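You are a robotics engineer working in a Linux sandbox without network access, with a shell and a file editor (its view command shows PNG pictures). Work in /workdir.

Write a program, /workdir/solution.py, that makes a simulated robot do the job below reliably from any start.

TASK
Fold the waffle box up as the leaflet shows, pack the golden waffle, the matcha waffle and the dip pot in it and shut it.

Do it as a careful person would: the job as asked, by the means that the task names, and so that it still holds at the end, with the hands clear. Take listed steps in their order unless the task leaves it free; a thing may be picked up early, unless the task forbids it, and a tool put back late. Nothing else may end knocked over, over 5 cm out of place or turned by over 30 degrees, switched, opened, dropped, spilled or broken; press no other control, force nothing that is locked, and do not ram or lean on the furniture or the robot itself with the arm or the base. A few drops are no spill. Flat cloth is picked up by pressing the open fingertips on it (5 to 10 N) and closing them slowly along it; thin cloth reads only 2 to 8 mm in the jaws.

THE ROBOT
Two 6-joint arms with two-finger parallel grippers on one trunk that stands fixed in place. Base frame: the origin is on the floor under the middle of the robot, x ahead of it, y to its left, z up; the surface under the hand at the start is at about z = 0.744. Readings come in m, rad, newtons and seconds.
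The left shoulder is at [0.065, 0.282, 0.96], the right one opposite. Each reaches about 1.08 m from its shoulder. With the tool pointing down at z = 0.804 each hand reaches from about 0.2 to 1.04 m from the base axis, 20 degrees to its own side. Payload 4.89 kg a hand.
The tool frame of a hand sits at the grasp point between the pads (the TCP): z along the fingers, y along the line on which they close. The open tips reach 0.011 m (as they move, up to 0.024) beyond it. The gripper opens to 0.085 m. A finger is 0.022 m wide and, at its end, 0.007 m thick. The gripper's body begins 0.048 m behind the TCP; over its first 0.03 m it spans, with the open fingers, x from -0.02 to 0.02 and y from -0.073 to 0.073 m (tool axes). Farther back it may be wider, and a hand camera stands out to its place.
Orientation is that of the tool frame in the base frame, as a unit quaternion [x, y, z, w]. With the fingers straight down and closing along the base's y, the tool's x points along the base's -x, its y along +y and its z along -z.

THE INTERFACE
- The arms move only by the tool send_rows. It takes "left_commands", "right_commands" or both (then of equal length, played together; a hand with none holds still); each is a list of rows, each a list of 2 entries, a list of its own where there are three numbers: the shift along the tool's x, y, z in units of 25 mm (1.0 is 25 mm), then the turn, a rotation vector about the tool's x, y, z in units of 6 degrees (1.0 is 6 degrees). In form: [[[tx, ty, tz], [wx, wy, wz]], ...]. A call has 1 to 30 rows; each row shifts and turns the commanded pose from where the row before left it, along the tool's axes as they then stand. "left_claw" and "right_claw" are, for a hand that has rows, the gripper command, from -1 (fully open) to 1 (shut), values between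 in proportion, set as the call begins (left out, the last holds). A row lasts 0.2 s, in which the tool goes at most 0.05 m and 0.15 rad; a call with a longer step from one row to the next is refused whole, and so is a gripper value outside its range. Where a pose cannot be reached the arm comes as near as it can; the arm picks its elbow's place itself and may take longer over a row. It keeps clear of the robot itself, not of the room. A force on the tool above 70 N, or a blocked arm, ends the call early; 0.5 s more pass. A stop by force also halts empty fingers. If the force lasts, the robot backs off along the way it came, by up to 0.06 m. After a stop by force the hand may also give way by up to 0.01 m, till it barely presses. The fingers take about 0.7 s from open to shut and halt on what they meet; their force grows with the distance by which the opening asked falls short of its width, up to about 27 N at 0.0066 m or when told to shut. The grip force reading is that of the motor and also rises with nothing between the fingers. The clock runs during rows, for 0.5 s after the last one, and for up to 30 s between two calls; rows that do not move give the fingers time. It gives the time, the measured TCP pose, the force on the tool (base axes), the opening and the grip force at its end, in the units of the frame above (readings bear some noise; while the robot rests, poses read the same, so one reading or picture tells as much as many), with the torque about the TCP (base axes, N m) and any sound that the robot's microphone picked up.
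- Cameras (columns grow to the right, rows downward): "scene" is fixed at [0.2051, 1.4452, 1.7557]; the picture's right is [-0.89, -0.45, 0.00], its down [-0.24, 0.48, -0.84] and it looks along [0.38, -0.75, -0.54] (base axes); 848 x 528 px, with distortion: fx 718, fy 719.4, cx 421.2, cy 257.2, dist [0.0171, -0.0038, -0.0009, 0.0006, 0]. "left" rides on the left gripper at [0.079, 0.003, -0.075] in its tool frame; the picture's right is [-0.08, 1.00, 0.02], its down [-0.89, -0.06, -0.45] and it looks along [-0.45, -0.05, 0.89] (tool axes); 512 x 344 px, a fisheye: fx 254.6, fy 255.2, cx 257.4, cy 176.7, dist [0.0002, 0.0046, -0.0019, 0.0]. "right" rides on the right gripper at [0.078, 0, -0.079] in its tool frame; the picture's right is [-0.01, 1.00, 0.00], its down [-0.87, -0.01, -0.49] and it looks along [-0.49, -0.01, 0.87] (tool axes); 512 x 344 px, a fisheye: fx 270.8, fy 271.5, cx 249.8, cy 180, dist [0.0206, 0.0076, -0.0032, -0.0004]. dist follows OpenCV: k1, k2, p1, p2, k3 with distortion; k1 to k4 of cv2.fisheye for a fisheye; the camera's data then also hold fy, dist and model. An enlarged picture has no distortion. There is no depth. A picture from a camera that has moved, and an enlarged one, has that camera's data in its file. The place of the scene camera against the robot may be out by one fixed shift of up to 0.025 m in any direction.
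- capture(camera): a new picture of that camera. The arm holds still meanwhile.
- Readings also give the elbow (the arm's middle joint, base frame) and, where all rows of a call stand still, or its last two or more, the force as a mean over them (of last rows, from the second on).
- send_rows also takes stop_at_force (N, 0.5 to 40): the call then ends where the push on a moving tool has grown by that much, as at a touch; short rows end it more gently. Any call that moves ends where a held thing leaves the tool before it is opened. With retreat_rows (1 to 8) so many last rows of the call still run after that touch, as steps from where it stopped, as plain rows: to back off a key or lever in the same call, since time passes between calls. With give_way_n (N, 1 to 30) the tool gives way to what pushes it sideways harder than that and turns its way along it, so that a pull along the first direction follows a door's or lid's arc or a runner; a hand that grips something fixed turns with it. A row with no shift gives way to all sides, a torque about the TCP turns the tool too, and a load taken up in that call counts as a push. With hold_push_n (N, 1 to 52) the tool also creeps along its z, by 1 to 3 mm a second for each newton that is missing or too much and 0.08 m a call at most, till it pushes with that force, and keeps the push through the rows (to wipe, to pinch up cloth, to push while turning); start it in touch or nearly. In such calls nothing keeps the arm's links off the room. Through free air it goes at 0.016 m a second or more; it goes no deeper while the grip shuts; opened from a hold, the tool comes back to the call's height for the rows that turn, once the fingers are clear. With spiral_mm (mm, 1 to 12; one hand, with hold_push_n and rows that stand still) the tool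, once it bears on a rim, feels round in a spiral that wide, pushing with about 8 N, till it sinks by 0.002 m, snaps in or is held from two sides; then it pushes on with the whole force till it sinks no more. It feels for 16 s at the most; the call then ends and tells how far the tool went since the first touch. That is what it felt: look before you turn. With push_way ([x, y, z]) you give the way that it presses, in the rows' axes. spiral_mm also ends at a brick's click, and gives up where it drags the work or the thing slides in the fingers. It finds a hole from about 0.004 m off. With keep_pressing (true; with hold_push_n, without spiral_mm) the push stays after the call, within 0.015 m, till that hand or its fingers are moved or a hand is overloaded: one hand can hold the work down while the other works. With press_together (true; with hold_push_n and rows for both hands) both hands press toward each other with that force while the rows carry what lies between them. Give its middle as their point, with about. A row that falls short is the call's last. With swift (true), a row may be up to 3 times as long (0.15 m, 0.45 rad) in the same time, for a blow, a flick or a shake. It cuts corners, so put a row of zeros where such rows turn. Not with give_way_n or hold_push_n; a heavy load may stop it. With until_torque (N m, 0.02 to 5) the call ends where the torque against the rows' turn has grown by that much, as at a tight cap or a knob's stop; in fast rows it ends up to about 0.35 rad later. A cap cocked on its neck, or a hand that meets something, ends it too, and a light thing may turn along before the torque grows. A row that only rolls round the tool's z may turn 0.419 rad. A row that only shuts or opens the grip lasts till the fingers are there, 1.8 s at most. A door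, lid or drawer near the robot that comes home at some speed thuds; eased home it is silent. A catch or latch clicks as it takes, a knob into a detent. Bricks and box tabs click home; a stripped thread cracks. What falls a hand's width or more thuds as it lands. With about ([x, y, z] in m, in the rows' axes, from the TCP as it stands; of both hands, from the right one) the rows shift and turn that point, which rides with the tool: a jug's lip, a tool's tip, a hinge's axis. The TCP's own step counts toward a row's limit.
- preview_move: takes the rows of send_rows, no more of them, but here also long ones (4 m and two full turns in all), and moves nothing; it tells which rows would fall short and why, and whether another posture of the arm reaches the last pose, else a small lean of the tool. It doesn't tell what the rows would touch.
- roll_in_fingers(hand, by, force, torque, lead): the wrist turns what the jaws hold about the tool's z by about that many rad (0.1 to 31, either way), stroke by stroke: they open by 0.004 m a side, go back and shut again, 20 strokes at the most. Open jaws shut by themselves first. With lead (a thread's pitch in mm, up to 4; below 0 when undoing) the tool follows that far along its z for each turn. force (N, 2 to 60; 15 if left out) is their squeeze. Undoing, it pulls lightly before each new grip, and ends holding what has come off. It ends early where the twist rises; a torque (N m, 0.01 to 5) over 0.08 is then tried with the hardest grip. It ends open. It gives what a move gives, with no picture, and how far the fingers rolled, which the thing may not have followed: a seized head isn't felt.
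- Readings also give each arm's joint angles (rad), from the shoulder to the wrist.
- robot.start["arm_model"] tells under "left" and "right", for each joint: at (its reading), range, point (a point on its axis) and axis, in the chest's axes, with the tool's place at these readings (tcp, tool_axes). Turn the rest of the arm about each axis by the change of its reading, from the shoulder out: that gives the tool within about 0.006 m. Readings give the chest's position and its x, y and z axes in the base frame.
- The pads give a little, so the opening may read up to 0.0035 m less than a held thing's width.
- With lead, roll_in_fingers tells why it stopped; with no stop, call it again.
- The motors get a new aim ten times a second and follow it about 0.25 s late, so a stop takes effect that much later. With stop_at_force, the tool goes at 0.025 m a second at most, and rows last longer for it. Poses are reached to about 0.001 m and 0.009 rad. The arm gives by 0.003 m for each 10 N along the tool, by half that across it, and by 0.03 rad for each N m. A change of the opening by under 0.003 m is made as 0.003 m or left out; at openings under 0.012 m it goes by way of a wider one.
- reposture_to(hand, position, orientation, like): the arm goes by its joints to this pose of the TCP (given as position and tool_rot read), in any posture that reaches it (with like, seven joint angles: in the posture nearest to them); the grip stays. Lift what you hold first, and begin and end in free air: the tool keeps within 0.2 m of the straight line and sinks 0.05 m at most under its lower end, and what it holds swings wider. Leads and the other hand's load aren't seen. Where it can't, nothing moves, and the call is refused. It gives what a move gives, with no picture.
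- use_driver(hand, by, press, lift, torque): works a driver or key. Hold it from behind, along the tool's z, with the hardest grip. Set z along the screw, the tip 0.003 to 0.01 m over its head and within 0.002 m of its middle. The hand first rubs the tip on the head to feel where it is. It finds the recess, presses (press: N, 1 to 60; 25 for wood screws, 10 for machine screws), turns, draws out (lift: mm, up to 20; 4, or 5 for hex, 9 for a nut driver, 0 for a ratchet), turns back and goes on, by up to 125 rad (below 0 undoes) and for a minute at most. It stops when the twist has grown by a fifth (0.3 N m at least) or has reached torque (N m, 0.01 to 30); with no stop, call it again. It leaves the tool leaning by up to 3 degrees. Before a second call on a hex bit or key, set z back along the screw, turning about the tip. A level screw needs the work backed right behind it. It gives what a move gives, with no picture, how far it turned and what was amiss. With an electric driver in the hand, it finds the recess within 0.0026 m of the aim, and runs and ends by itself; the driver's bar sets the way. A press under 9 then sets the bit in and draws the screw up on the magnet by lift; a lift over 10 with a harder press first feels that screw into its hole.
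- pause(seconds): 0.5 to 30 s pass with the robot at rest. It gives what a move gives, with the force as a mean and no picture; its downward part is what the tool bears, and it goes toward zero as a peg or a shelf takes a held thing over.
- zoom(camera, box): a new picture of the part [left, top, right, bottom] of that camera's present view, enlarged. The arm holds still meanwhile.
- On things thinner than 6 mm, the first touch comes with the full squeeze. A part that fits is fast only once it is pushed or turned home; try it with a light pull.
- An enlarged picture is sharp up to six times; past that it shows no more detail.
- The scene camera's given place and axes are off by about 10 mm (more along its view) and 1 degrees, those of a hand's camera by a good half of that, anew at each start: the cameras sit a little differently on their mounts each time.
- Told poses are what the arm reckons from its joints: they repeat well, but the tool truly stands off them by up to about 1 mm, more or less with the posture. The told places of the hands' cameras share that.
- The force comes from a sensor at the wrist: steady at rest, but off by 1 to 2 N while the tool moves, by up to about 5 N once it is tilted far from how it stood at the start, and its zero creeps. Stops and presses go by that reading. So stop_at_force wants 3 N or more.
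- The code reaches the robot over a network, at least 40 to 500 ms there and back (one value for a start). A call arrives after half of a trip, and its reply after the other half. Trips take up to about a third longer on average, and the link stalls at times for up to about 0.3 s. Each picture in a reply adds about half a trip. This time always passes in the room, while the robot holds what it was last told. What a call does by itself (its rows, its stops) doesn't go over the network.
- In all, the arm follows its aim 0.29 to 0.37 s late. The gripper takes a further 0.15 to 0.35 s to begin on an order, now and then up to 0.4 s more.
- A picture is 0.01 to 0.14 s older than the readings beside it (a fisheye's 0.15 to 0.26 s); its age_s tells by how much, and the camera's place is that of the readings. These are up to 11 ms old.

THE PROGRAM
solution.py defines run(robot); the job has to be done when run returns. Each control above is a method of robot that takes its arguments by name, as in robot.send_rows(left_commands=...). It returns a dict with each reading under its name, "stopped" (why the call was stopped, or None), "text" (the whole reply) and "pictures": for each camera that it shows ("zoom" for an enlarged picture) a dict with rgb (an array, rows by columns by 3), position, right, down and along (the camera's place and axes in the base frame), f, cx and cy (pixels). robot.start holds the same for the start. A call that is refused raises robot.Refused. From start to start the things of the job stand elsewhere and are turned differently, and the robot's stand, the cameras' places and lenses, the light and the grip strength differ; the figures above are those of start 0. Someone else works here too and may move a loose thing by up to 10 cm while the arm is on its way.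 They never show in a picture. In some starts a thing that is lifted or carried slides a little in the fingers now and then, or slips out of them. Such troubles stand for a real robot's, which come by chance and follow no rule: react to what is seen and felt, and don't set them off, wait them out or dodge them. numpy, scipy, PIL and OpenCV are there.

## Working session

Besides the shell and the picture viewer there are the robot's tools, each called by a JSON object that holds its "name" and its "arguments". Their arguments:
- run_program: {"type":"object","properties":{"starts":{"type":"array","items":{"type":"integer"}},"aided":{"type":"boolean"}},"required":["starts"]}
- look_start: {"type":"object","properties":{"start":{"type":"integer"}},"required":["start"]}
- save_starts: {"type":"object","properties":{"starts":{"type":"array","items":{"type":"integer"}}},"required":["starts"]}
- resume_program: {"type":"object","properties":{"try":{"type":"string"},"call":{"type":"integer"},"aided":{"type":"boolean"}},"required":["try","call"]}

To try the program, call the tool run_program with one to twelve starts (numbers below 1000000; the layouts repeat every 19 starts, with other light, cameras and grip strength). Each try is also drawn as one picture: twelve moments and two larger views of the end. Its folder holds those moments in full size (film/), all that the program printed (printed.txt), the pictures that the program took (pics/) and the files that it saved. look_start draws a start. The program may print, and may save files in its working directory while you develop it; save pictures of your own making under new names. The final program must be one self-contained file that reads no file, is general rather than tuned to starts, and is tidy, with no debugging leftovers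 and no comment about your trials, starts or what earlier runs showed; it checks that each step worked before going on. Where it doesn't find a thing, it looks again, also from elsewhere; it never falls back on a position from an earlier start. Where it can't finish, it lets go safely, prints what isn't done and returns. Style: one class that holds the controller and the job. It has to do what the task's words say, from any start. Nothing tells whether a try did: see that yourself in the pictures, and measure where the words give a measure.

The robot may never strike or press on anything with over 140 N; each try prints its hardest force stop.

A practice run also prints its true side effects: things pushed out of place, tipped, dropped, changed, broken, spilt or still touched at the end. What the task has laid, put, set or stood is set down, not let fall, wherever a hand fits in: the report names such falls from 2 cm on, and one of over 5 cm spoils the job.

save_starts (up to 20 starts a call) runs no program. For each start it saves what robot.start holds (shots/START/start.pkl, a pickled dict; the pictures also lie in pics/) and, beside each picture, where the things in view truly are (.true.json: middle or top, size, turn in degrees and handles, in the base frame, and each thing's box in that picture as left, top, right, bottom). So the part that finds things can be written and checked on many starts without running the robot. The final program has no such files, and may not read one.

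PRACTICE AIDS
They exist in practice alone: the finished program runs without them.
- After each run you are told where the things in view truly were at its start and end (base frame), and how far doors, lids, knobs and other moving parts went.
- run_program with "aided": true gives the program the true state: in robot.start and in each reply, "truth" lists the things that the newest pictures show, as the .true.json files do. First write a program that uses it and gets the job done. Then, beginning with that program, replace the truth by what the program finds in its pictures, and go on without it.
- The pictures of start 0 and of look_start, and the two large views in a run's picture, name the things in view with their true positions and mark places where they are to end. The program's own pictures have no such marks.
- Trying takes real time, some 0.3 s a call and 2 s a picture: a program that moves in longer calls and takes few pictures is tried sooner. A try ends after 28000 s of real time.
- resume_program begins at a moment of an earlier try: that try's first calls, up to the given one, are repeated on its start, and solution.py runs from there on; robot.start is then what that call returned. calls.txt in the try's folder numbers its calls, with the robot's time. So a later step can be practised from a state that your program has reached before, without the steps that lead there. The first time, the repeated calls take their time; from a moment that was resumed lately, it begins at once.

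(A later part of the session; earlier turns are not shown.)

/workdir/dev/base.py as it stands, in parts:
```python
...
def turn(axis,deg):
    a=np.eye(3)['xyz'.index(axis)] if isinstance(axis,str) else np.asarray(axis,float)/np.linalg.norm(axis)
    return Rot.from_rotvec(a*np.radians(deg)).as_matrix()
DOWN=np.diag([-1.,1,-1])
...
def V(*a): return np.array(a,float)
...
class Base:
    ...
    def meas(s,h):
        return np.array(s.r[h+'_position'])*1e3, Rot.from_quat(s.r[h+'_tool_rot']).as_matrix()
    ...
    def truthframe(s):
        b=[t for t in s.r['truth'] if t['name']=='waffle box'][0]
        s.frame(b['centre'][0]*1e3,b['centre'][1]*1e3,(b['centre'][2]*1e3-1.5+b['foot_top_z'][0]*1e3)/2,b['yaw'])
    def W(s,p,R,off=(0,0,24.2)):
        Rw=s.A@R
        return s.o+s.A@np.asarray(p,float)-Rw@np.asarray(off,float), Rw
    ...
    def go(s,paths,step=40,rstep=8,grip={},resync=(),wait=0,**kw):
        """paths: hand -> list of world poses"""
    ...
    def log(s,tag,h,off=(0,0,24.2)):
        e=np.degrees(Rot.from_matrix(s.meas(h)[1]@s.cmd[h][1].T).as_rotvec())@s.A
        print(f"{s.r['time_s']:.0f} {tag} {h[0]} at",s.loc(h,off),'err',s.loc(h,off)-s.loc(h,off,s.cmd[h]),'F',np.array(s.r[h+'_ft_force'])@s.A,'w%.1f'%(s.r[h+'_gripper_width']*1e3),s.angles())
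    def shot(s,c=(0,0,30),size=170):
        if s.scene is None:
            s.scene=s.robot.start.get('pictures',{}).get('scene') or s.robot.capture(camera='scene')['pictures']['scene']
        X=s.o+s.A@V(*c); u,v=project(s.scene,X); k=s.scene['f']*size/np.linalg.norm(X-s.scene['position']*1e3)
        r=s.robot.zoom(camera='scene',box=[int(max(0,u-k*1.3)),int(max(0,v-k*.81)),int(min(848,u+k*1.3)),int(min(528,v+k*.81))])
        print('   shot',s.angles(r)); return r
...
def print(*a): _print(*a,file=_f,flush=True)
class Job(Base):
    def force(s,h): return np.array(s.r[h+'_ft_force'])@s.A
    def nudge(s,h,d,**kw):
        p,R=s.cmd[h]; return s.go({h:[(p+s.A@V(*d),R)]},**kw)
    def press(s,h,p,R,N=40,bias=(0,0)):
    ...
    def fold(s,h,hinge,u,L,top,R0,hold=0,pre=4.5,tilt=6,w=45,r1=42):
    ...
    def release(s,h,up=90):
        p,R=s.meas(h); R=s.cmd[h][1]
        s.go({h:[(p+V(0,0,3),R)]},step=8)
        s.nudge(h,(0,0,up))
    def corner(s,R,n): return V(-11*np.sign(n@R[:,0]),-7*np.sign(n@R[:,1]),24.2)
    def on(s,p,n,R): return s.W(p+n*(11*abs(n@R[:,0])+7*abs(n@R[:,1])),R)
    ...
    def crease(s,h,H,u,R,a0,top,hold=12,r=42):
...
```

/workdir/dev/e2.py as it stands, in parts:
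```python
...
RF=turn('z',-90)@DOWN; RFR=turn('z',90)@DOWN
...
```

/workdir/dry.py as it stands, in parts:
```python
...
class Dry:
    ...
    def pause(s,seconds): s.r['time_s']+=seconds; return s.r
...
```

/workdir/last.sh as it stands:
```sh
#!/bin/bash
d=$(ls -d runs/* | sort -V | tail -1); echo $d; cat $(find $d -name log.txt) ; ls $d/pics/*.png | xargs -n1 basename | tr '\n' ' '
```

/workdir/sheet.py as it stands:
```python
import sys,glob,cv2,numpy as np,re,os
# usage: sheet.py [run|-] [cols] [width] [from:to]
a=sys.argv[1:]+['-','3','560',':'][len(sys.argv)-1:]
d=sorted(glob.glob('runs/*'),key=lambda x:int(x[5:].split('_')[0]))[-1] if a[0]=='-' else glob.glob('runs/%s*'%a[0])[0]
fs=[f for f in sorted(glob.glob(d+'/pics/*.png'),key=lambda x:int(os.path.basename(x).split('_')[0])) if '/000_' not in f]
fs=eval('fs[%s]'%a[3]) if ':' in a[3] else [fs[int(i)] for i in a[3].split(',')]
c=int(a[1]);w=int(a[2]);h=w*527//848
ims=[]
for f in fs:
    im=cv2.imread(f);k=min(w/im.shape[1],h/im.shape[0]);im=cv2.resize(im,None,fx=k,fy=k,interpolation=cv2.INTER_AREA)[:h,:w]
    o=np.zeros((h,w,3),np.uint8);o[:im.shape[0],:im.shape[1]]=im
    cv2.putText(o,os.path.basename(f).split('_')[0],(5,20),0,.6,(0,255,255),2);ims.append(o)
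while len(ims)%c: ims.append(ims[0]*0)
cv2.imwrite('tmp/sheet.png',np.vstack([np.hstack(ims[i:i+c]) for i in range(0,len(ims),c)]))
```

{"name": "resume_program", "arguments": {"try": "022_start9", "call": 95, "aided": true}}

```text
start 9: the program ran to its end; ended at 236 s after 13 calls; force stops 0; side effects: waffle box is still touched; picture: runs/026_start9/film.png
truly, at the start (base frame, m): waffle box middle [0.703, 0.255, 0.742], turned 20.0 degrees; golden waffle middle [1.013, -0.119, 0.751], turned -70.0 degrees; waffle box inside top [0.703, 0.257, 0.744], turned 20.0 degrees; matcha waffle middle [0.846, -0.094, 0.751], turned 73.0 degrees; dip pot middle [0.951, 0.035, 0.752], turned 44.0 degrees; waffle box left lid wing middle [0.532, 0.41, 0.742], turned to 0.0 degrees (shut 90.0, open 0.0); waffle box left back ear middle [0.557, 0.311, 0.742], turned to 0.0 degrees (shut 90.0, open 0.0); waffle box lid middle [0.634, 0.444, 0.742], turned to 0.0 degrees (shut 90.0, open 0.0); waffle box back wall middle [0.667, 0.352, 0.742], turned to -0.0 degrees (shut 90.0, open 0.0); waffle box left side middle [0.592, 0.215, 0.742], turned to -0.0 degrees (shut 90.0, open 0.0); waffle box lid flap middle [0.601, 0.532, 0.742], turned to 0.0 degrees (shut 90.0, open 0.0); waffle box right lid wing middle [0.733, 0.484, 0.742], turned to 0.0 degrees (shut 90.0, open 0.0); waffle box right back ear middle [0.778, 0.392, 0.742], turned to 0.0 degrees (shut 90.0, open 0.0); waffle box right side middle [0.814, 0.296, 0.742], turned to -0.0 degrees (shut 90.0, open 0.0); waffle box left front ear middle [0.628, 0.118, 0.742], turned to -0.0 degrees (shut 90.0, open 0.0); waffle box front wall middle [0.739, 0.158, 0.742], turned to -0.0 degrees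 (shut 90.0, open 0.0)
truly, at the end (base frame, m): waffle box middle [0.703, 0.252, 0.742], turned 20.0 degrees; golden waffle middle [1.013, -0.119, 0.751], turned -70.0 degrees; matcha waffle middle [0.846, -0.094, 0.751], turned 73.0 degrees; dip pot middle [0.951, 0.035, 0.752], turned 44.0 degrees; waffle box inner wall middle [0.728, 0.187, 0.771], turned to 105.4 degrees (shut 90.0, open 0.0); waffle box wall top middle [0.729, 0.184, 0.796], turned to 73.5 degrees (shut 90.0, open 0.0); waffle box front wall middle [0.73, 0.18, 0.769], turned to 89.7 degrees (shut 90.0, open 0.0); waffle box back wall middle [0.667, 0.349, 0.742], turned to 0.0 degrees (shut 90.0, open 0.0); waffle box left back ear middle [0.618, 0.302, 0.769], turned to 83.4 degrees (shut 90.0, open 0.0); waffle box right back ear middle [0.736, 0.345, 0.769], turned to 84.6 degrees (shut 90.0, open 0.0); waffle box left front ear middle [0.67, 0.162, 0.769], turned to 89.6 degrees (shut 90.0, open 0.0); waffle box right front ear middle [0.788, 0.205, 0.769], turned to 89.6 degrees (shut 90.0, open 0.0); waffle box left side middle [0.617, 0.22, 0.769], turned to 88.6 degrees (shut 90.0, open 0.0); waffle box right side middle [0.79, 0.285, 0.769], turned to 88.6 degrees (shut 90.0, open 0.0); waffle box lid middle [0.633, 0.441, 0.742], turned to -0.0 degrees (shut 90.0, open 0.0); waffle box right lid wing middle [0.732, 0.481, 0.742], turned to 0.0 degrees (shut 90.0, open 0.0)
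truly, parts that move: waffle box left lid wing turns from 90 (shut) to 0 (open) degrees: 0 at the start, 0 to 0 on the way, 0 at the end; waffle box left back ear turns from 90 (shut) to 0 (open) degrees: 0 at the start, 0 to 83.4 on the way, 83.4 at the end; waffle box lid turns from 90 (shut) to 0 (open) degrees: 0 at the start, 0 to 0 on the way, -0 at the end; waffle box back wall turns from 90 (shut) to 0 (open) degrees: -0 at the start, -0 to -0 on the way, 0 at the end; waffle box left side turns from 90 (shut) to 0 (open) degrees: -0 at the start, -0 to 88.6 on the way, 88.6 at the end; waffle box lid flap turns from 90 (shut) to 0 (open) degrees: 0 at the start, 0 to 0 on the way, 0 at the end; waffle box right lid wing turns from 90 (shut) to 0 (open) degrees: 0 at the start, 0 to 0 on the way, 0 at the end; waffle box right back ear turns from 90 (shut) to 0 (open) degrees: 0 at the start, 0 to 84.6 on the way, 84.6 at the end
```

```bash
cd /workdir && ./last.sh 2>/dev/null
```

```text
runs/026_start9
220 start r at [  0.1 -52.1  32.8] err [0. 0. 0.] F [0.9 6.  7.9] w0.0 box[0.  0.  1.2] y21 t0 WT=61.6 IW=101.7 FW=88.9 LBE=83.4 RBE=84.6 RFE=89.5 LFE=89.5 LS=87.1 RS=87.1
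   !! reach,gap,q6 margins [ 7.2 36.5 98.7]
221 rot r at [ -0.4 -54.9  29.3] err [-0.5  0.1 -3.5] F [2.5 7.1 3.4] w0.0 box[0.  0.  1.2] y21 t0 WT=63.5 IW=107.2 FW=89.4 LBE=83.4 RBE=84.6 RFE=89.6 LFE=89.6 LS=87.5 RS=87.5
   !! reach,gap,q6 margins [ 7.2 36.5 99.5]
222 dn r at [ -0.5 -58.3  28.5] err [-0.6 -0.2 -4.3] F [2.  6.6 1.6] w0.0 box[0.  0.  1.2] y21 t0 WT=65.2 IW=113.8 FW=90.1 LBE=83.4 RBE=84.6 RFE=90 LFE=90 LS=87.9 RS=87.9
   !! reach,gap,q6 margins [ 8.3 39.3 99.3]
223 dn r at [ -0.4 -58.7  28.6] err [-0.6  2.3 -4.2] F [ 4.4 13.3  1.7] w0.0 box[0.  0.  1.2] y21 t0 WT=65.2 IW=114.6 FW=90.2 LBE=83.4 RBE=84.6 LFE=89.8 RFE=89.8 LS=88.1 RS=88.1
   !! reach,gap,q6 margins [ 9.5 42.1 99.1]
225 dn r at [ -0.6 -58.9  28.6] err [-0.7  5.1 -2.2] F [ 2.  17.1  5.9] w0.0 box[-0.4 -0.9  1.2] y21 t0 WT=65.2 IW=114.6 FW=90.2 LBE=83.4 RBE=84.6 LFE=89.7 RFE=89.7 LS=88.1 RS=88.1
226 dn r at [ -0.6 -59.4  28.7] err [-0.7  7.6  0.8] F [ 3.4 23.   9.2] w0.0 box[-0.4 -0.9  1.2] y20 t0 WT=65.4 IW=114.4 FW=90.1 LBE=83.4 RBE=84.6 LFE=89.7 RFE=89.7 LS=88.1 RS=88.1
227 dn r at [ -0.7 -59.9  28.6] err [-0.9 10.1  3.7] F [ 4.4 27.7 13.2] w0.0 box[-0.4 -0.9  1.2] y20 t0 WT=66.4 IW=113.5 FW=90.1 LBE=83.4 RBE=84.6 LFE=89.7 RFE=89.7 LS=88.1 RS=88.1
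228 dn r at [ -0.8 -60.5  28.6] err [-0.9 11.5  6.7] F [ 2.  31.6 18.4] w0.0 box[-0.7 -1.9  1.2] y20 t0 WT=67.7 IW=112.3 FW=90 LBE=83.4 RBE=84.6 LFE=89.6 RFE=89.6 LS=88.2 RS=88.2
230 dn r at [ -0.8 -60.8  27.6] err [-0.9 12.3  8.7] F [ 0.7 31.6 22.1] w0.0 box[-0.7 -1.9  1.2] y20 t0 WT=69.6 IW=110.4 FW=89.9 LBE=83.4 RBE=84.6 LFE=89.6 RFE=89.6 LS=88.3 RS=88.3
231 dn r at [ -0.9 -61.   23.7] err [-1.  12.1  7.8] F [ 0.6 31.2 19.8] w0.0 box[-0.7 -1.9  1.2] y20 t0 WT=71.5 IW=108.7 FW=89.9 LBE=83.4 LFE=89.6 RBE=84.6 RFE=89.6 LS=88.4 RS=88.4
232 dn r at [ -0.9 -61.3  22.1] err [-1.  11.8  9.2] F [ 0.  30.4 21.7] w0.0 box[-0.7 -1.9  1.2] y20 t0 WT=73.4 IW=106.9 FW=89.8 LBE=83.4 LFE=89.6 RFE=89.6 RBE=84.6 LS=88.4 RS=88.4
233 dn r at [ -1.  -61.6  17.9] err [-1.1 11.4  8. ] F [ 0.7 30.8 19.6] w0.0 box[-1.1 -2.8  1.2] y20 t0 IW=105.3 WT=75 FW=89.8 LFE=89.6 LBE=83.4 RFE=89.6 RBE=84.6 LS=88.5 RS=88.5
   !! reach,gap,q6 margins [ 5.4 25.5 98.6]
235 off r at [ -0.6 -51.7  13.9] err [-0.7 -4.1 -5.7] F [ 0.5 -1.   0.3] w0.0 box[-1.1 -2.8  1.2] y20 t0 IW=105.4 WT=73.5 FW=89.7 LBE=83.4 RBE=84.6 RFE=89.6 LFE=89.6 RS=88.6 LS=88.6
   !! reach,gap,q6 margins [ -2.8   5.2 100.1]
236 off r at [ -1.8 -31.9  13.4] err [-1.9 -4.3 -6.2] F [ 0.9 -0.5 -0.1] w0.0 box[-1.1 -2.8  1.2] y20 t0 IW=105.4 WT=73.5 FW=89.7 LBE=83.4 RBE=84.6 LFE=89.6 RFE=89.6 LS=88.6 RS=88.6
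```

```bash
cd /workdir && tail -3 runs/026_start9/calls.txt; cat > dev/r.py <<'E'
def run(robot):
    s=Job(robot); s.truthframe(); h=R
    s.log('start',h)
    Q=turn('x',10)@RFR
    s.go({h:[s.W((0,-50,30),Q),s.W((0,-50,70),Q),s.W((0,-73,70),Q),s.W((0,-73,60),Q)]},wait=1); s.log('above',h)
    for i in range(9):
        s.nudge(h,(0,-.7,-4),wait=1); s.log('dn',h)
        if s.force(h)[2]>55: break
    print(s.r['text']); print(s.r.keys())
    s.r=robot.pause(seconds=10); s.log('held',h)
    s.nudge(h,(0,0,60),wait=1); s.log('off',h)
    s.r=robot.pause(seconds=10); s.log('held',h)
E
cat dev/base.py dev/e2.py dev/r.py > solution.py
```

```text
106 233.4 s send_rows
107 234.6 s send_rows
108 236.0 s send_rows
```

{"name": "resume_program", "arguments": {"try": "026_start9", "call": 107, "aided": true}}

```text
start 9: the program ran to its end; ended at 270 s after 13 calls; force stops 0; side effects: waffle box is still touched; picture: runs/027_start9/film.png
truly, at the start (base frame, m): waffle box middle [0.703, 0.255, 0.742], turned 20.0 degrees; golden waffle middle [1.013, -0.119, 0.751], turned -70.0 degrees; waffle box inside top [0.703, 0.257, 0.744], turned 20.0 degrees; matcha waffle middle [0.846, -0.094, 0.751], turned 73.0 degrees; dip pot middle [0.951, 0.035, 0.752], turned 44.0 degrees; waffle box left lid wing middle [0.532, 0.41, 0.742], turned to 0.0 degrees (shut 90.0, open 0.0); waffle box left back ear middle [0.557, 0.311, 0.742], turned to 0.0 degrees (shut 90.0, open 0.0); waffle box lid middle [0.634, 0.444, 0.742], turned to 0.0 degrees (shut 90.0, open 0.0); waffle box back wall middle [0.667, 0.352, 0.742], turned to -0.0 degrees (shut 90.0, open 0.0); waffle box left side middle [0.592, 0.215, 0.742], turned to -0.0 degrees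 (shut 90.0, open 0.0); waffle box lid flap middle [0.601, 0.532, 0.742], turned to 0.0 degrees (shut 90.0, open 0.0); waffle box right lid wing middle [0.733, 0.484, 0.742], turned to 0.0 degrees (shut 90.0, open 0.0); waffle box right back ear middle [0.778, 0.392, 0.742], turned to 0.0 degrees (shut 90.0, open 0.0); waffle box right side middle [0.814, 0.296, 0.742], turned to -0.0 degrees (shut 90.0, open 0.0); waffle box left front ear middle [0.628, 0.118, 0.742], turned to -0.0 degrees (shut 90.0, open 0.0); waffle box front wall middle [0.739, 0.158, 0.742], turned to -0.0 degrees (shut 90.0, open 0.0)
truly, at the end (base frame, m): waffle box middle [0.704, 0.253, 0.742], turned 21.0 degrees; golden waffle middle [1.013, -0.119, 0.751], turned -70.0 degrees; matcha waffle middle [0.846, -0.094, 0.751], turned 73.0 degrees; dip pot middle [0.951, 0.035, 0.752], turned 44.0 degrees; waffle box wall top middle [0.729, 0.184, 0.796], turned to 82.2 degrees (shut 90.0, open 0.0); waffle box back wall middle [0.667, 0.349, 0.742], turned to 0.0 degrees (shut 90.0, open 0.0); waffle box left back ear middle [0.618, 0.302, 0.769], turned to 83.4 degrees (shut 90.0, open 0.0); waffle box right back ear middle [0.736, 0.346, 0.769], turned to 84.6 degrees (shut 90.0, open 0.0); waffle box inner wall middle [0.728, 0.187, 0.77], turned to 97.0 degrees (shut 90.0, open 0.0); waffle box front wall middle [0.731, 0.181, 0.769], turned to 89.5 degrees (shut 90.0, open 0.0); waffle box left front ear middle [0.671, 0.162, 0.769], turned to 89.6 degrees (shut 90.0, open 0.0); waffle box right front ear middle [0.788, 0.206, 0.769], turned to 89.6 degrees (shut 90.0, open 0.0); waffle box left side middle [0.617, 0.22, 0.769], turned to 88.8 degrees (shut 90.0, open 0.0); waffle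 box right side middle [0.79, 0.285, 0.769], turned to 88.8 degrees (shut 90.0, open 0.0); waffle box lid middle [0.633, 0.441, 0.742], turned to -0.0 degrees (shut 90.0, open 0.0); waffle box right lid wing middle [0.732, 0.482, 0.742], turned to 0.0 degrees (shut 90.0, open 0.0)
truly, parts that move: waffle box left lid wing turns from 90 (shut) to 0 (open) degrees: 0 at the start, 0 to 0 on the way, 0 at the end; waffle box left back ear turns from 90 (shut) to 0 (open) degrees: 0 at the start, 0 to 83.4 on the way, 83.4 at the end; waffle box lid turns from 90 (shut) to 0 (open) degrees: 0 at the start, 0 to 0 on the way, -0 at the end; waffle box back wall turns from 90 (shut) to 0 (open) degrees: -0 at the start, -0 to -0 on the way, 0 at the end; waffle box left side turns from 90 (shut) to 0 (open) degrees: -0 at the start, -0 to 88.8 on the way, 88.8 at the end; waffle box lid flap turns from 90 (shut) to 0 (open) degrees: 0 at the start, 0 to 0 on the way, 0 at the end; waffle box right lid wing turns from 90 (shut) to 0 (open) degrees: 0 at the start, 0 to 0 on the way, 0 at the end; waffle box right back ear turns from 90 (shut) to 0 (open) degrees: 0 at the start, 0 to 84.6 on the way, 84.6 at the end
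```

```bash
cd /workdir && ./last.sh 2>/dev/null
```

```text
runs/027_start9
235 start r at [  1.5 -48.8  13.9] err [0. 0. 0.] F [ 0.5 -1.   0.3] w0.0 box[0.  0.  1.2] y20 t0 IW=105.4 WT=73.5 FW=89.7 LBE=83.4 RBE=84.6 RFE=89.6 LFE=89.6 RS=88.6 LS=88.6
   !! reach,gap,q6 margins [ 5.8 27.9 95.8]
237 above r at [ -0.2 -72.3  60. ] err [-0.2  0.7  0. ] F [-0.4  0.5  0.7] w0.0 box[0.  0.  1.2] y20 t0 WT=73.5 IW=105.5 FW=89.7 LBE=83.4 RBE=84.6 LFE=89.6 RFE=89.6 LS=88.6 RS=88.6
238 dn r at [  0.1 -73.7  56.1] err [0.1 0.  0.1] F [-0.1  0.4  1.9] w0.0 box[0.  0.  1.2] y20 t0 WT=73.4 IW=105.5 FW=89.7 LBE=83.4 RBE=84.6 LFE=89.6 RFE=89.6 LS=88.6 RS=88.6
239 dn r at [  0.1 -73.7  55.8] err [0.1 0.7 3.8] F [0.6 1.1 8. ] w0.0 box[0.  0.  1.2] y20 t0 WT=73.4 IW=105.5 FW=89.7 LBE=83.4 RBE=84.6 LFE=89.6 RFE=89.6 LS=88.6 RS=88.6
240 dn r at [  0.3 -73.6  55.3] err [0.3 1.5 7.3] F [-0.3  3.2 12.8] w0.0 box[0.  0.  1.2] y20 t0 WT=74.7 IW=104.3 FW=89.7 LBE=83.4 RBE=84.6 LFE=89.6 RFE=89.6 LS=88.6 RS=88.6
242 dn r at [  0.3 -73.5  54.9] err [ 0.3  2.3 10.9] F [-5.5  2.8 20.1] w0.0 box[0.  0.  1.2] y20 t0 WT=78.3 IW=100.8 FW=89.6 LBE=83.4 RBE=84.6 LFE=89.6 RFE=89.6 LS=88.6 RS=88.6
243 dn r at [  0.3 -73.5  55. ] err [ 0.3  3.  15. ] F [-6.3  4.5 25.6] w0.0 box[0.  0.  1.2] y20 t0 WT=80.3 IW=98.9 FW=89.5 LBE=83.4 RBE=84.6 LFE=89.6 RFE=89.6 LS=88.7 RS=88.7
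   >> ['heard: click, click']
244 dn r at [  0.3 -73.5  54.9] err [ 0.3  3.7 18.9] F [-7.6  6.2 32.3] w0.0 box[0.  0.  1.2] y20 t0 WT=80.5 IW=98.7 FW=89.5 LBE=83.4 RBE=84.6 LFE=89.6 RFE=89.6 LS=88.7 RS=88.7
245 dn r at [  0.4 -73.6  54.8] err [ 0.4  4.3 22.8] F [-9.   7.8 38.8] w0.0 box[0.  0.  1.2] y20 t0 WT=80.5 IW=98.7 FW=89.5 LBE=83.4 RBE=84.6 LFE=89.6 RFE=89.6 LS=88.7 RS=88.7
246 dn r at [  0.5 -73.6  54.7] err [ 0.5  5.  26.7] F [-11.1   7.2  45.4] w0.0 box[0.  0.  1.2] y20 t0 WT=80.8 IW=98.3 FW=89.5 LBE=83.4 RBE=84.6 LFE=89.6 RFE=89.6 LS=88.7 RS=88.7
248 dn r at [  0.4 -73.6  54.7] err [ 0.4  5.7 30.7] F [-12.9   8.5  52. ] w0.0 box[0.  0.  1.2] y20 t0 WT=81.5 IW=97.7 FW=89.4 LBE=83.4 RBE=84.6 LFE=89.6 RFE=89.6 LS=88.7 RS=88.7
time_s: 247.6
left_position: [0.6842, 0.302, 0.7685]
left_tool_rot: [0.556, 0.787, -0.146, 0.225]
left_ft_force: [3.4, -5.4, 35.9]
left_torque: [-0.29, -0.36, 0.11]
left_gripper_width: 0.0
left_grasp_force: 47.6
left_joint angles: [-0.23, 0.651, 0.0, 1.936, 2.676, 1.035, -1.435]
left_elbow: [0.3122, 0.472, 1.2978]
right_position: [0.7299, 0.1785, 0.8192]
right_tool_rot: [0.816, -0.569, -0.076, -0.061]
right_ft_force: [-15.0, 3.6, 52.0]
right_torque: [0.19, 0.34, -0.01]
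right_gripper_width: 0.0
right_grasp_force: 47.2
right_joint angles: [0.527, 1.15, 0.0, 0.635, 1.831, 1.381, -1.393]
right_elbow: [0.3921, -0.2189, 1.133]
right joints allow a turn about the tool's z of: [4.363, -1.571]
chest position: [-0.0022, -0.0006, 0.9601]
chest axes: [[1.0, 0.0, 0.0023], [0.0, 1.0, 0.0007], [-0.0023, -0.0007, 1.0]]
dict_keys(['stopped', 'text', 'time_s', 'left_position', 'left_tool_rot', 'left_ft_force', 'left_torque', 'left_gripper_width', 'left_grasp_force', 'left_joint angles', 'left_elbow', 'right_position', 'right_tool_rot', 'right_ft_force', 'right_torque', 'right_gripper_width', 'right_grasp_force', 'right_joint angles', 'right_elbow', "right joints allow a turn about the tool's z of", 'chest position', 'chest axes', 'truth', 'pictures'])
258 held r at [  0.8 -73.6  54.6] err [ 0.8  5.7 30.6] F [-11.9   8.5  51.8] w0.0 box[ 0.9 -0.3  1.2] y21 t0 WT=82.2 IW=97 FW=89.4 LBE=83.4 RBE=84.6 LFE=89.6 RFE=89.6 LS=88.8 RS=88.8
260 off r at [ -0.5 -79.3  83.8] err [-0.5 -0.  -0.2] F [-0.1 -0.3 -0.2] w0.0 box[ 0.9 -0.3  1.2] y21 t0 WT=82.2 LBE=83.4 RBE=84.6 IW=97 FW=89.5 LFE=89.7 RFE=89.7 LS=88.8 RS=88.8
270 held r at [ -0.6 -79.2  83.9] err [-0.6  0.1 -0.1] F [-0.3 -0.1  0.1] w0.0 box[1.3 0.6 1.2] y21 t0 WT=82.2 LBE=83.4 RBE=84.6 IW=97 FW=89.5 LFE=89.6 RFE=89.6 LS=88.8 RS=88.8
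```

```bash
cd /workdir && tail -1 runs/027_start9/calls.txt; cat > dev/r.py <<'E'
def run(robot):
    s=Job(robot); s.truthframe()
    RH=turn('x',40)@RFR
    s.release(L)
    s.go({L:[s.W((-160,240,110),RF)]},grip={L:45})
    s.go({R:[s.W((0,-60,120),RH),s.W((0,165,120),RH)]})
    s.press(R,(0,165),RH)
    for sx in (-1,1):
        arc=s.fold(L,(sx*86.8,234),(sx,0),44,120,RF,r1=36)
        s.go({L:[arc(a,37) for a in [105,90,75,60,45]]+[s.W((sx*130,234,70),RF)]})
        s.go({L:[s.cmd[L]]*3+[s.W((sx*130,234,30),RF)]},grip={L:0})
        s.crease(L,s.H,V(sx,0,0),RF,60,152,r=36)
        s.go({L:[s.W((sx*110,234,90),RF),s.W((100,250,90),RF)]})
    s.shot((0,200,0),200)
    Q=turn('z',180)@DOWN
    s.go({L:[s.W((0,300,90),turn('z',-45)@DOWN),s.W((0,300,90),DOWN)]}); Q=DOWN
    s.release(R,20)
    s.press(R,(0,215),RH)
    arc=s.fold(L,(0,272.6),(0,1),44,120,Q,r1=36,w=30)
    s.go({L:[arc(a,37) for a in [105,90,75,60,45]]+[s.W((0,320,70),Q)]})
    s.go({L:[s.W((0,320,70),RF),s.W((0,320,30),RF)]},grip={L:0})
    s.crease(L,s.H,V(0,1,0),turn('x',-15)@RF,60,160,r=36)
    s.go({L:[s.W((0,320,90),RF)]})
    s.shot((0,200,0),200)
E
cat dev/base.py dev/e2.py dev/r.py > solution.py; python3 dry.py 9
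```

```text
120 270.3 s pause
   !! reach,gap,q6 margins [-10.   87.6  89.4]  before: 14 press r at [ -2.7 163.2  -8
   !! reach,gap,q6 margins [-10.   87.6 107.7]  before: 14 press r at [ -2.7 163.2  -8
   !! reach,gap,q6 margins [ -6.7 116.4 107.6]  before: 14 press r at [ -2.7 163.2  -8
   !! reach,gap,q6 margins [ -4.3 108.6 107.6]  before: 94 press r at [ -2.6 213.1  -8
   !! reach,gap,q6 margins [ -4.1 100.5 107.6]  before: 94 press r at [ -2.6 213.1  -8
   !! reach,gap,q6 margins [-30.7  51.  107.6]  before: 94 press r at [ -2.6 213.1  -8
   !! reach,gap,q6 margins [-31.1  51.  111.2]  before: 94 press r at [ -2.6 213.1  -8
   !! reach,gap,q6 margins [367.3  -6.4 166.7]  before: 106 top l at [  0.  251.9  32.
   !! reach,gap,q6 margins [367.3  -6.4 166.6]  before: 115 est 160.6 l at [  0.  235.
   shot box[0.  0.  1.2] y20 t0
```

```bash
cd /workdir && sed -i "s/RH=turn('x',40)@RFR/RH=turn('z',-20)@turn('x',42)@RFR/; /s.release(R,20)/d; /s.press(R,(0,215),RH)/d" dev/r.py && cat dev/base.py dev/e2.py dev/r.py > solution.py; python3 dry.py 9
```

```text
   shot box[0.  0.  1.2] y20 t0
```

{"name": "resume_program", "arguments": {"try": "027_start9", "call": 120, "aided": true}}

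```text
start 9: the program crashed; ended at 381 s after 45 calls; force stops 1, the hardest at 70 N; side effects: waffle box lid is still touched; waffle box flap is still touched; picture: runs/028_start9/film.png
truly, at the start (base frame, m): waffle box middle [0.703, 0.255, 0.742], turned 20.0 degrees; golden waffle middle [1.013, -0.119, 0.751], turned -70.0 degrees; waffle box inside top [0.703, 0.257, 0.744], turned 20.0 degrees; matcha waffle middle [0.846, -0.094, 0.751], turned 73.0 degrees; dip pot middle [0.951, 0.035, 0.752], turned 44.0 degrees; waffle box left lid wing middle [0.532, 0.41, 0.742], turned to 0.0 degrees (shut 90.0, open 0.0); waffle box left back ear middle [0.557, 0.311, 0.742], turned to 0.0 degrees (shut 90.0, open 0.0); waffle box lid middle [0.634, 0.444, 0.742], turned to 0.0 degrees (shut 90.0, open 0.0); waffle box back wall middle [0.667, 0.352, 0.742], turned to -0.0 degrees (shut 90.0, open 0.0); waffle box left side middle [0.592, 0.215, 0.742], turned to -0.0 degrees (shut 90.0, open 0.0); waffle box lid flap middle [0.601, 0.532, 0.742], turned to 0.0 degrees (shut 90.0, open 0.0); waffle box right lid wing middle [0.733, 0.484, 0.742], turned to 0.0 degrees (shut 90.0, open 0.0); waffle box right back ear middle [0.778, 0.392, 0.742], turned to 0.0 degrees (shut 90.0, open 0.0); waffle box right side middle [0.814, 0.296, 0.742], turned to -0.0 degrees (shut 90.0, open 0.0); waffle box left front ear middle [0.628, 0.118, 0.742], turned to -0.0 degrees (shut 90.0, open 0.0); waffle box front wall middle [0.739, 0.158, 0.742], turned to -0.0 degrees (shut 90.0, open 0.0)
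truly, at the end (base frame, m): waffle box middle [0.704, 0.253, 0.742], turned 21.0 degrees; golden waffle middle [1.013, -0.119, 0.751], turned -70.0 degrees; waffle box inside top [0.704, 0.255, 0.744], turned 21.0 degrees; matcha waffle middle [0.846, -0.094, 0.751], turned 73.0 degrees; dip pot middle [0.951, 0.035, 0.752], turned 44.0 degrees; waffle box lid flap middle [0.604, 0.509, 0.765], turned to 83.7 degrees (shut 90.0, open 0.0); waffle box back wall middle [0.666, 0.35, 0.742], turned to -0.0 degrees (shut 90.0, open 0.0); waffle box lid middle [0.631, 0.441, 0.743], turned to 0.4 degrees (shut 90.0, open 0.0); waffle box left back ear middle [0.618, 0.302, 0.769], turned to 83.4 degrees (shut 90.0, open 0.0); waffle box right back ear middle [0.735, 0.347, 0.769], turned to 84.6 degrees (shut 90.0, open 0.0); waffle box right lid wing middle [0.708, 0.474, 0.763], turned to 98.3 degrees (shut 90.0, open 0.0); waffle box left lid wing middle [0.53, 0.405, 0.743], turned to 0.3 degrees (shut 90.0, open 0.0); waffle box left side middle [0.618, 0.22, 0.769], turned to 88.8 degrees (shut 90.0, open 0.0); waffle box right side middle [0.79, 0.287, 0.769], turned to 88.8 degrees (shut 90.0, open 0.0); waffle box inner wall middle [0.73, 0.188, 0.77], turned to 97.0 degrees (shut 90.0, open 0.0); waffle box wall top middle [0.731, 0.185, 0.796], turned to 82.1 degrees (shut 90.0, open 0.0)
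truly, parts that move: waffle box left lid wing turns from 90 (shut) to 0 (open) degrees: 0 at the start, 0 to 0.3 on the way, 0.3 at the end; waffle box left back ear turns from 90 (shut) to 0 (open) degrees: 0 at the start, 0 to 83.4 on the way, 83.4 at the end; waffle box lid turns from 90 (shut) to 0 (open) degrees: 0 at the start, 0 to 0.4 on the way, 0.4 at the end; waffle box back wall turns from 90 (shut) to 0 (open) degrees: -0 at the start, -0.1 to -0 on the way, -0 at the end; waffle box left side turns from 90 (shut) to 0 (open) degrees: -0 at the start, -0 to 88.8 on the way, 88.8 at the end; waffle box lid flap turns from 90 (shut) to 0 (open) degrees: 0 at the start, 0 to 84.3 on the way, 83.7 at the end; waffle box right lid wing turns from 90 (shut) to 0 (open) degrees: 0 at the start, 0 to 172 on the way, 98.3 at the end; waffle box right back ear turns from 90 (shut) to 0 (open) degrees: 0 at the start, 0 to 84.6 on the way, 84.6 at the end
Traceback (most recent call last):
  File "solution.py", line 239, in run
    arc=s.fold(L,(0,272.6),(0,1),44,120,Q,r1=36,w=30)
  File "solution.py", line 132, in fold
    s.go({h:[arc(a,np.interp(a,[80,105],[L-pre,r1])) for a in np.linspace(30,top,13)]},wait=2)
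    ~~~~^^^^^^^^^^^^^^^^^^^^^^^^^^^^^^^^^^^^^^^^^^^^^^^^^^^^^^^^^^^^^^^^^^^^^^^^^^^^^^^^^^^^^^
  File "solution.py", line 88, in go
    if 'short by' in s.r['text'] or 'limit' in str(s.r['stopped']): raise RuntimeError('short')
                                                                    ^^^^^^^^^^^^^^^^^^^^^^^^^^^
RuntimeError: short
```

```bash
cd /workdir && ./last.sh 2>/dev/null | sed -E 's/ (LBE|RBE|LFE|RFE|LS|RS|FW|IW|WT)=[0-9.]+//g'; python3 sheet.py - 3 560
```

```text
runs/028_start9
285 press r at [  0.6 164.7   8.7] err [ 3.7  0.8 25.3] F [-3.1  0.1 38.6] w0.0 box[-1.9  0.7  1.2] y21 t0
289 table l at [-143.2  235.4   -1.6] err [-6.4  1.4  0.9] F [-9.7 -0.9 37.6] w47.2 box[-1.9  0.7  1.2] y21 t0
291 edge l at [-139.7  235.1   -0.8] err [-12.9   1.1   1.9] F [-23.9   2.7  41.3] w48.0 box[-1.9  0.7  1.2] y21 t0
294 a20 l at [-137.6  235.7   -0.2] err [ -4.3   1.7 -12. ] F [1.1 0.4 3.3] w45.1 box[-1.9  0.7  1.2] y21 t0
298 top l at [-83.3 235.   17.7] err [ -4.3   1.  -13.4] F [ 0.1 -0.8 -0.2] w45.1 box[-1.9  0.7  1.2] y21 t0
307 est 170.2 l at [-69.9 235.3   6.5] err [ -3.7   1.3 -13.9] F [ 0.4  0.1 -0.3] w0.0 box[-1.9  0.7  1.2] y21 t0
309 held 170.0 l at [-69.8 235.4   6.6] err [ -3.7   1.4 -13.8] F [ 0.6  0.3 -0.2] w0.0 box[-1.9  0.7  1.2] y21 t0
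314 held 147.3 l at [-78.6 235.4  16.3] err [ -3.2   1.4 -13.4] F [ 0.8 -0.5 -0.8] w0.0 box[-1.9  0.7  1.2] y21 t0
322 held 147.4 l at [-78.6 235.4  16.3] err [ -3.2   1.4 -13.4] F [ 0.5 -0.5 -1. ] w0.0 box[-1.9  0.7  1.2] y21 t0
324 rel l at [-118.9  235.4   17.3] err [ -3.2   1.4 -13. ] F [ 0.6 -1.  -0.3] w0.0 box[-1.9  0.7  1.2] y21 t0
330 table l at [138.4 236.4  -3.5] err [ 1.6  2.4 -1. ] F [ 2.   0.3 32.9] w48.0 box[-1.9  0.7  1.2] y21 t0
332 edge l at [133.6 236.5  -1.3] err [6.8 2.5 3.2] F [11.9 -0.8 35.9] w46.4 box[-1.9  0.7  1.2] y21 t0
334 a20 l at [130.4 236.1  -0.6] err [  3.2   2.1 -10.5] F [16.5  0.3  8.5] w46.4 box[-1.9  0.7  1.2] y21 t0
338 top l at [ 70.1 236.1  14.4] err [ -2.8   2.1 -14.8] F [1.4 1.4 3.5] w46.1 box[-0.9  0.4  1.2] y22 t0 RLW=139.9
346 est 170.0 l at [ 58.4 236.2   5.7] err [ -1.7   2.2 -12.8] F [ 5.  -0.2  4. ] w0.0 box[-0.9  0.4  1.2] y22 t0 RLW=172
349 held 170.0 l at [ 58.4 236.2   5.7] err [ -1.7   2.2 -12.8] F [ 4.9 -0.2  4.1] w0.0 box[-0.9  0.4  1.2] y22 t0 RLW=172
354 held 155.6 l at [ 65.4 236.2  13. ] err [ -3.9   2.2 -14.8] F [ 0.9 -1.5  2.3] w0.0 box[-0.9  0.4  1.2] y22 t0 RLW=153.6
362 held 151.8 l at [ 67.9 236.1  14.2] err [ -3.6   2.1 -15. ] F [ 2.  -2.1  1. ] w0.0 box[-0.6  1.3  1.2] y22 t0 RLW=148.5
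365 rel l at [105.8 236.4  12.1] err [ -3.7   2.4 -16.3] F [ 0.7 -1.1 -0.1] w0.0 box[-0.6  1.3  1.2] y22 t0 RLW=98.3
   shot box[-0.6  1.3  1.2] y22 t0 RLW=98.3
373 table l at [ -4.3 326.2  -1. ] err [-4.3  3.6  1.5] F [-10.5   0.3  36.8] w31.7 box[-0.6  1.3  1.2] y22 t0 RLW=98.3
375 edge l at [ -3.8 322.7  -0.9] err [-3.8 10.1  1.1] F [-9.1 18.3 36. ] w32.3 box[-0.6  1.3  1.2] y22 t0 RLW=98.3
378 a20 l at [ -4.1 318.6  -0.2] err [ -4.1   2.3 -12.6] F [1.3 0.6 1.9] w30.1 box[-0.6  1.3  1.2] y22 t0 RLW=98.3
   >> ['stopped in row 13 (left hand): the force on the tool passed its limit at 70 N (the readings are from after the stop); the commanded pose is now the me']
201_scene.png 202_zoom.png 
```

```bash
cd /workdir; python3 - <<'E'
s=open('dev/base.py').read()
s=s.replace("        s.nudge(h,(0,0,up))\n","        s.nudge(h,(0,0,up),wait=1)\n        if np.linalg.norm(s.meas(h)[0]-s.cmd[h][0])>2.5: s.cmd[h]=s.meas(h)\n")
open('dev/base.py','w').write(s)
E
cat dev/base.py dev/e2.py dev/r.py > solution.py
```

```text
(no output)
```

{"name": "resume_program", "arguments": {"try": "027_start9", "call": 120, "aided": true}}

```text
start 9: the program ran to its end; ended at 405 s after 52 calls; force stops 0; side effects: waffle box lid is still touched; picture: runs/029_start9/film.png
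truly, at the start (base frame, m): waffle box middle [0.703, 0.255, 0.742], turned 20.0 degrees; golden waffle middle [1.013, -0.119, 0.751], turned -70.0 degrees; waffle box inside top [0.703, 0.257, 0.744], turned 20.0 degrees; matcha waffle middle [0.846, -0.094, 0.751], turned 73.0 degrees; dip pot middle [0.951, 0.035, 0.752], turned 44.0 degrees; waffle box left lid wing middle [0.532, 0.41, 0.742], turned to 0.0 degrees (shut 90.0, open 0.0); waffle box left back ear middle [0.557, 0.311, 0.742], turned to 0.0 degrees (shut 90.0, open 0.0); waffle box lid middle [0.634, 0.444, 0.742], turned to 0.0 degrees (shut 90.0, open 0.0); waffle box back wall middle [0.667, 0.352, 0.742], turned to -0.0 degrees (shut 90.0, open 0.0); waffle box left side middle [0.592, 0.215, 0.742], turned to -0.0 degrees (shut 90.0, open 0.0); waffle box lid flap middle [0.601, 0.532, 0.742], turned to 0.0 degrees (shut 90.0, open 0.0); waffle box right lid wing middle [0.733, 0.484, 0.742], turned to 0.0 degrees (shut 90.0, open 0.0); waffle box right back ear middle [0.778, 0.392, 0.742], turned to 0.0 degrees (shut 90.0, open 0.0); waffle box right side middle [0.814, 0.296, 0.742], turned to -0.0 degrees (shut 90.0, open 0.0); waffle box left front ear middle [0.628, 0.118, 0.742], turned to -0.0 degrees (shut 90.0, open 0.0); waffle box front wall middle [0.739, 0.158, 0.742], turned to -0.0 degrees (shut 90.0, open 0.0)
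truly, at the end (base frame, m): waffle box middle [0.702, 0.254, 0.742], turned 21.0 degrees; golden waffle middle [1.013, -0.119, 0.751], turned -70.0 degrees; waffle box inside top [0.702, 0.255, 0.744], turned 21.0 degrees; matcha waffle middle [0.846, -0.094, 0.751], turned 73.0 degrees; dip pot middle [0.951, 0.035, 0.752], turned 44.0 degrees; waffle box back wall middle [0.666, 0.35, 0.742], turned to -0.1 degrees (shut 90.0, open 0.0); waffle box lid middle [0.631, 0.442, 0.742], turned to 0.1 degrees (shut 90.0, open 0.0); waffle box left back ear middle [0.616, 0.303, 0.769], turned to 83.4 degrees (shut 90.0, open 0.0); waffle box right back ear middle [0.734, 0.347, 0.769], turned to 84.6 degrees (shut 90.0, open 0.0); waffle box left lid wing middle [0.544, 0.413, 0.762], turned to 77.2 degrees (shut 90.0, open 0.0); waffle box lid flap middle [0.607, 0.507, 0.764], turned to 95.8 degrees (shut 90.0, open 0.0); waffle box right lid wing middle [0.716, 0.477, 0.762], turned to 76.4 degrees (shut 90.0, open 0.0); waffle box left side middle [0.616, 0.221, 0.769], turned to 88.8 degrees (shut 90.0, open 0.0); waffle box right side middle [0.788, 0.286, 0.769], turned to 88.8 degrees (shut 90.0, open 0.0); waffle box inner wall middle [0.727, 0.188, 0.77], turned to 97.0 degrees (shut 90.0, open 0.0); waffle box wall top middle [0.728, 0.185, 0.796], turned to 82.1 degrees (shut 90.0, open 0.0)
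truly, parts that move: waffle box left lid wing turns from 90 (shut) to 0 (open) degrees: 0 at the start, 0 to 77.2 on the way, 77.2 at the end; waffle box left back ear turns from 90 (shut) to 0 (open) degrees: 0 at the start, 0 to 83.4 on the way, 83.4 at the end; waffle box lid turns from 90 (shut) to 0 (open) degrees: 0 at the start, 0 to 0.1 on the way, 0.1 at the end; waffle box back wall turns from 90 (shut) to 0 (open) degrees: -0 at the start, -0.1 to -0 on the way, -0.1 at the end; waffle box left side turns from 90 (shut) to 0 (open) degrees: -0 at the start, -0 to 88.8 on the way, 88.8 at the end; waffle box lid flap turns from 90 (shut) to 0 (open) degrees: 0 at the start, 0 to 159.9 on the way, 95.8 at the end; waffle box right lid wing turns from 90 (shut) to 0 (open) degrees: 0 at the start, 0 to 149.9 on the way, 76.4 at the end; waffle box right back ear turns from 90 (shut) to 0 (open) degrees: 0 at the start, 0 to 84.6 on the way, 84.6 at the end
```

```bash
cd /workdir && ./last.sh 2>/dev/null | sed -E 's/ (LBE|RBE|LFE|RFE|LS|RS|FW|IW|WT)=[0-9.]+//g'; python3 sheet.py - 3 560
```

```text
runs/029_start9
285 press r at [  0.5 165.    8.5] err [ 3.7  1.4 25. ] F [-3.1  0.1 38.6] w0.0 box[-1.5  1.7  1.2] y21 t0
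289 table l at [-137.8  232.9   -0.4] err [-1.  -1.1  2.1] F [-0.1  0.   6. ] w44.8 box[-1.5  1.7  1.2] y21 t0
291 edge l at [-131.1  232.9   -0.2] err [-4.3 -1.1  1.1] F [-8.6 -1.4  6.2] w45.6 box[-1.5  1.7  1.2] y21 t0
293 a20 l at [-129.6  233.    10.1] err [-4.8 -1.  -2.7] F [-9.7 -1.1 -2.1] w45.6 box[-1.5  1.7  1.2] y21 t0
297 top l at [-71.4 233.2  32.8] err [-1.  -0.8  0.6] F [-1.4 -0.9  4.6] w44.8 box[-1.5  1.7  1.2] y21 t0
306 est 153.1 l at [-57.2 233.3  21. ] err [ 0.4 -0.7 -0.4] F [-1.1 -1.1  1.7] w0.0 box[-1.5  1.7  1.2] y21 t0
308 held 153.0 l at [-57.1 233.3  21.1] err [ 0.4 -0.7 -0.3] F [-0.7 -1.1  1.6] w0.0 box[-1.5  1.7  1.2] y21 t0
313 held 151.2 l at [-57.9 233.3  22.2] err [ 0.1 -0.7  0.2] F [ 0.  -0.2  1.8] w0.0 box[-1.5  1.7  1.2] y21 t0
321 held 151.2 l at [-57.9 233.3  22.2] err [ 0.1 -0.7  0.2] F [-0.  -0.3  2. ] w0.0 box[-1.5  1.7  1.2] y21 t0
323 rel l at [-106.9  233.6   38.5] err [ 0.1 -0.4  7.2] F [-3.1  1.5 18.9] w0.0 box[-1.5  1.7  1.2] y21 t0
330 table l at [137.  233.9  -0.7] err [ 0.2 -0.1  1.8] F [0.8 0.6 4.2] w45.1 box[-1.5  1.7  1.2] y21 t0
332 edge l at [130.6 234.2  -0.6] err [3.8 0.2 1.1] F [12.7 -2.8 -1. ] w46.1 box[-1.5  1.7  1.2] y21 t0
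334 a20 l at [127.9 234.2  13.6] err [3.6 0.2 1. ] F [12.7 -0.1 -1.3] w46.1 box[-1.5  1.7  1.2] y21 t0 RLW=18.7
338 top l at [ 70.3 234.6  33.3] err [0.3 0.6 1.3] F [3.5 0.8 2.2] w45.1 box[-1.5  1.7  1.2] y21 t0 RLW=117.2
345 est 151.2 l at [ 57.1 233.9  22.3] err [-0.  -0.1  1. ] F [ 3.3 -0.6  1.1] w0.0 box[-1.5  1.7  1.2] y21 t0 RLW=149.3
348 held 151.6 l at [ 56.9 233.9  22. ] err [-0.2 -0.1  0.7] F [ 2.1 -0.8  1.7] w0.0 box[-1.5  1.7  1.2] y21 t0 RLW=149.8
352 held 151.7 l at [ 56.9 233.9  21.9] err [-0.2 -0.1  0.6] F [ 2.1 -0.8  1.8] w0.0 box[-1.5  1.7  1.2] y21 t0 RLW=149.9
359 held 151.8 l at [ 56.9 233.9  21.9] err [-0.2 -0.1  0.6] F [ 1.9 -0.7  1.4] w0.0 box[-1.5  1.7  1.2] y21 t0 RLW=149.9
362 rel l at [108.4 234.   38. ] err [ 1.9 -0.   6.8] F [ 3.3 -2.1 12.5] w0.0 box[-1.5  1.7  1.2] y21 t0 RLW=75
   shot box[-1.5  1.7  1.2] y21 t0 LLW=77.1 RLW=76.4
370 table l at [ -0.7 322.9  -0.6] err [-0.7  0.3  1.9] F [-2.8  0.3  7. ] w30.1 box[-1.5  1.7  1.2] y21 t0 LLW=77.1 RLW=76.4
372 edge l at [ -0.4 317.7  -0.4] err [-0.4  5.1  1.1] F [-0.8 13.7  2.7] w31.2 box[-1.5  1.7  1.2] y21 t0 LLW=77.1 RLW=76.4
374 a20 l at [ -0.3 315.8  12.1] err [-0.3  4.4 -0.7] F [-0.3 11.7  0.1] w31.2 box[-1.5  1.7  1.2] y21 t0 LF=16.6 LLW=77.1 RLW=76.4
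378 top l at [ -0.2 257.3  33. ] err [-0.2  0.3  0.9] F [1.9 2.2 1.8] w30.1 box[-1.5  1.7  1.2] y21 t0 LF=118 LLW=77.1 RLW=76.4
387 est 160.4 l at [ -0.6 240.2  15.2] err [-0.6 -0.5  0.4] F [-1.7  1.3  0.7] w0.0 box[-1.5  1.7  1.2] y21 t0 LF=159.9 LLW=77.1 RLW=76.4
390 held 160.2 l at [ -0.5 240.3  15.3] err [-0.5 -0.4  0.5] F [-1.8  0.9  1. ] w0.0 box[-1.5  1.7  1.2] y21 t0 LF=159.7 LLW=77.1 RLW=76.4
393 held 160.2 l at [ -0.5 240.3  15.3] err [-0.5 -0.4  0.5] F [-1.6  0.8  1.1] w0.0 box[-1.5  1.7  1.2] y21 t0 LF=159.7 LLW=77.1 RLW=76.4
401 held 160.2 l at [ -0.5 240.3  15.3] err [-0.5 -0.4  0.5] F [-1.7  1.   0.9] w0.0 box[-1.5  1.7  1.2] y21 t0 LF=159.7 LLW=77.2 RLW=76.4
403 rel l at [ -1.  297.6  29.2] err [-1.  -0.2 -0.6] F [-0.4  0.3 -0.2] w0.0 box[-1.5  1.7  1.2] y21 t0 LF=95.8 LLW=77.2 RLW=76.4
   shot box[-1.5  1.7  1.2] y21 t0 LLW=77.2 LF=95.8 RLW=76.4
199_scene.png 200_zoom.png 217_zoom.png 
```

```bash
cd /workdir && tail -1 runs/029_start9/calls.txt; cat > dev/r.py <<'E'
def run(robot):
    s=Job(robot); s.truthframe()
    for sx in (-1,1):
        s.go({L:[s.W((sx*115,225,90),RF),s.W((sx*115,225,36),RF)]})
        u=V(sx,0,0); Z=V(0,0,1); H=V(sx*86.8,225,1.5)
        def at(a,r=36):
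            t=np.radians(a); n=u*np.sin(t)-Z*np.cos(t); return s.on(H+r*(u*np.cos(t)+Z*np.sin(t))+1.5*n,n,RF)
        s.go({L:[at(a) for a in np.linspace(80,168,9)]},wait=2); s.log('top',L)
        robot.pause(seconds=6)
        s.go({L:[at(150),at(130,40),at(110,55),at(100,90)]},wait=2); s.log('rel',L)
    s.release(R)
    RH=turn('x',30)@RFR
    s.go({R:[s.W((0,-90,120),RH),s.W((0,-83,60),RH)],L:[s.W((-85,240,90),RF)]},grip={L:40})
    s.go({R:[s.W((-1,-84,43),RH)]},step=4,wait=1); s.log('hold',R)
    Q=turn('x',-25)@RF
    def G(a,p=V(-85,235,28)):
        T=turn('x',a); H=V(0,76.5,1.5); return s.W(H+T@(p-H),T@Q)
    s.go({L:[G(0,V(-85,260,80)),G(0)]})
    s.go({L:[G(0)]},grip={L:0},wait=4); s.log('grip',L)
    s.go({L:[G(a) for a in range(0,61,10)]},wait=1); s.log('up',L)
    s.go({L:[G(a) for a in (50,40,30)]},wait=1); s.log('dn',L)
    s.go({L:[G(30)]},grip={L:30},wait=4); s.log('open',L)
    s.go({L:[G(30,V(-85,260,80))]},wait=1); s.log('away',L)
    s.shot((0,100,40),200)
E
cat dev/base.py dev/e2.py dev/r.py > solution.py; python3 dry.py 9
```

```text
172 404.7 s zoom
   shot box[0.  0.  1.2] y20 t0
```

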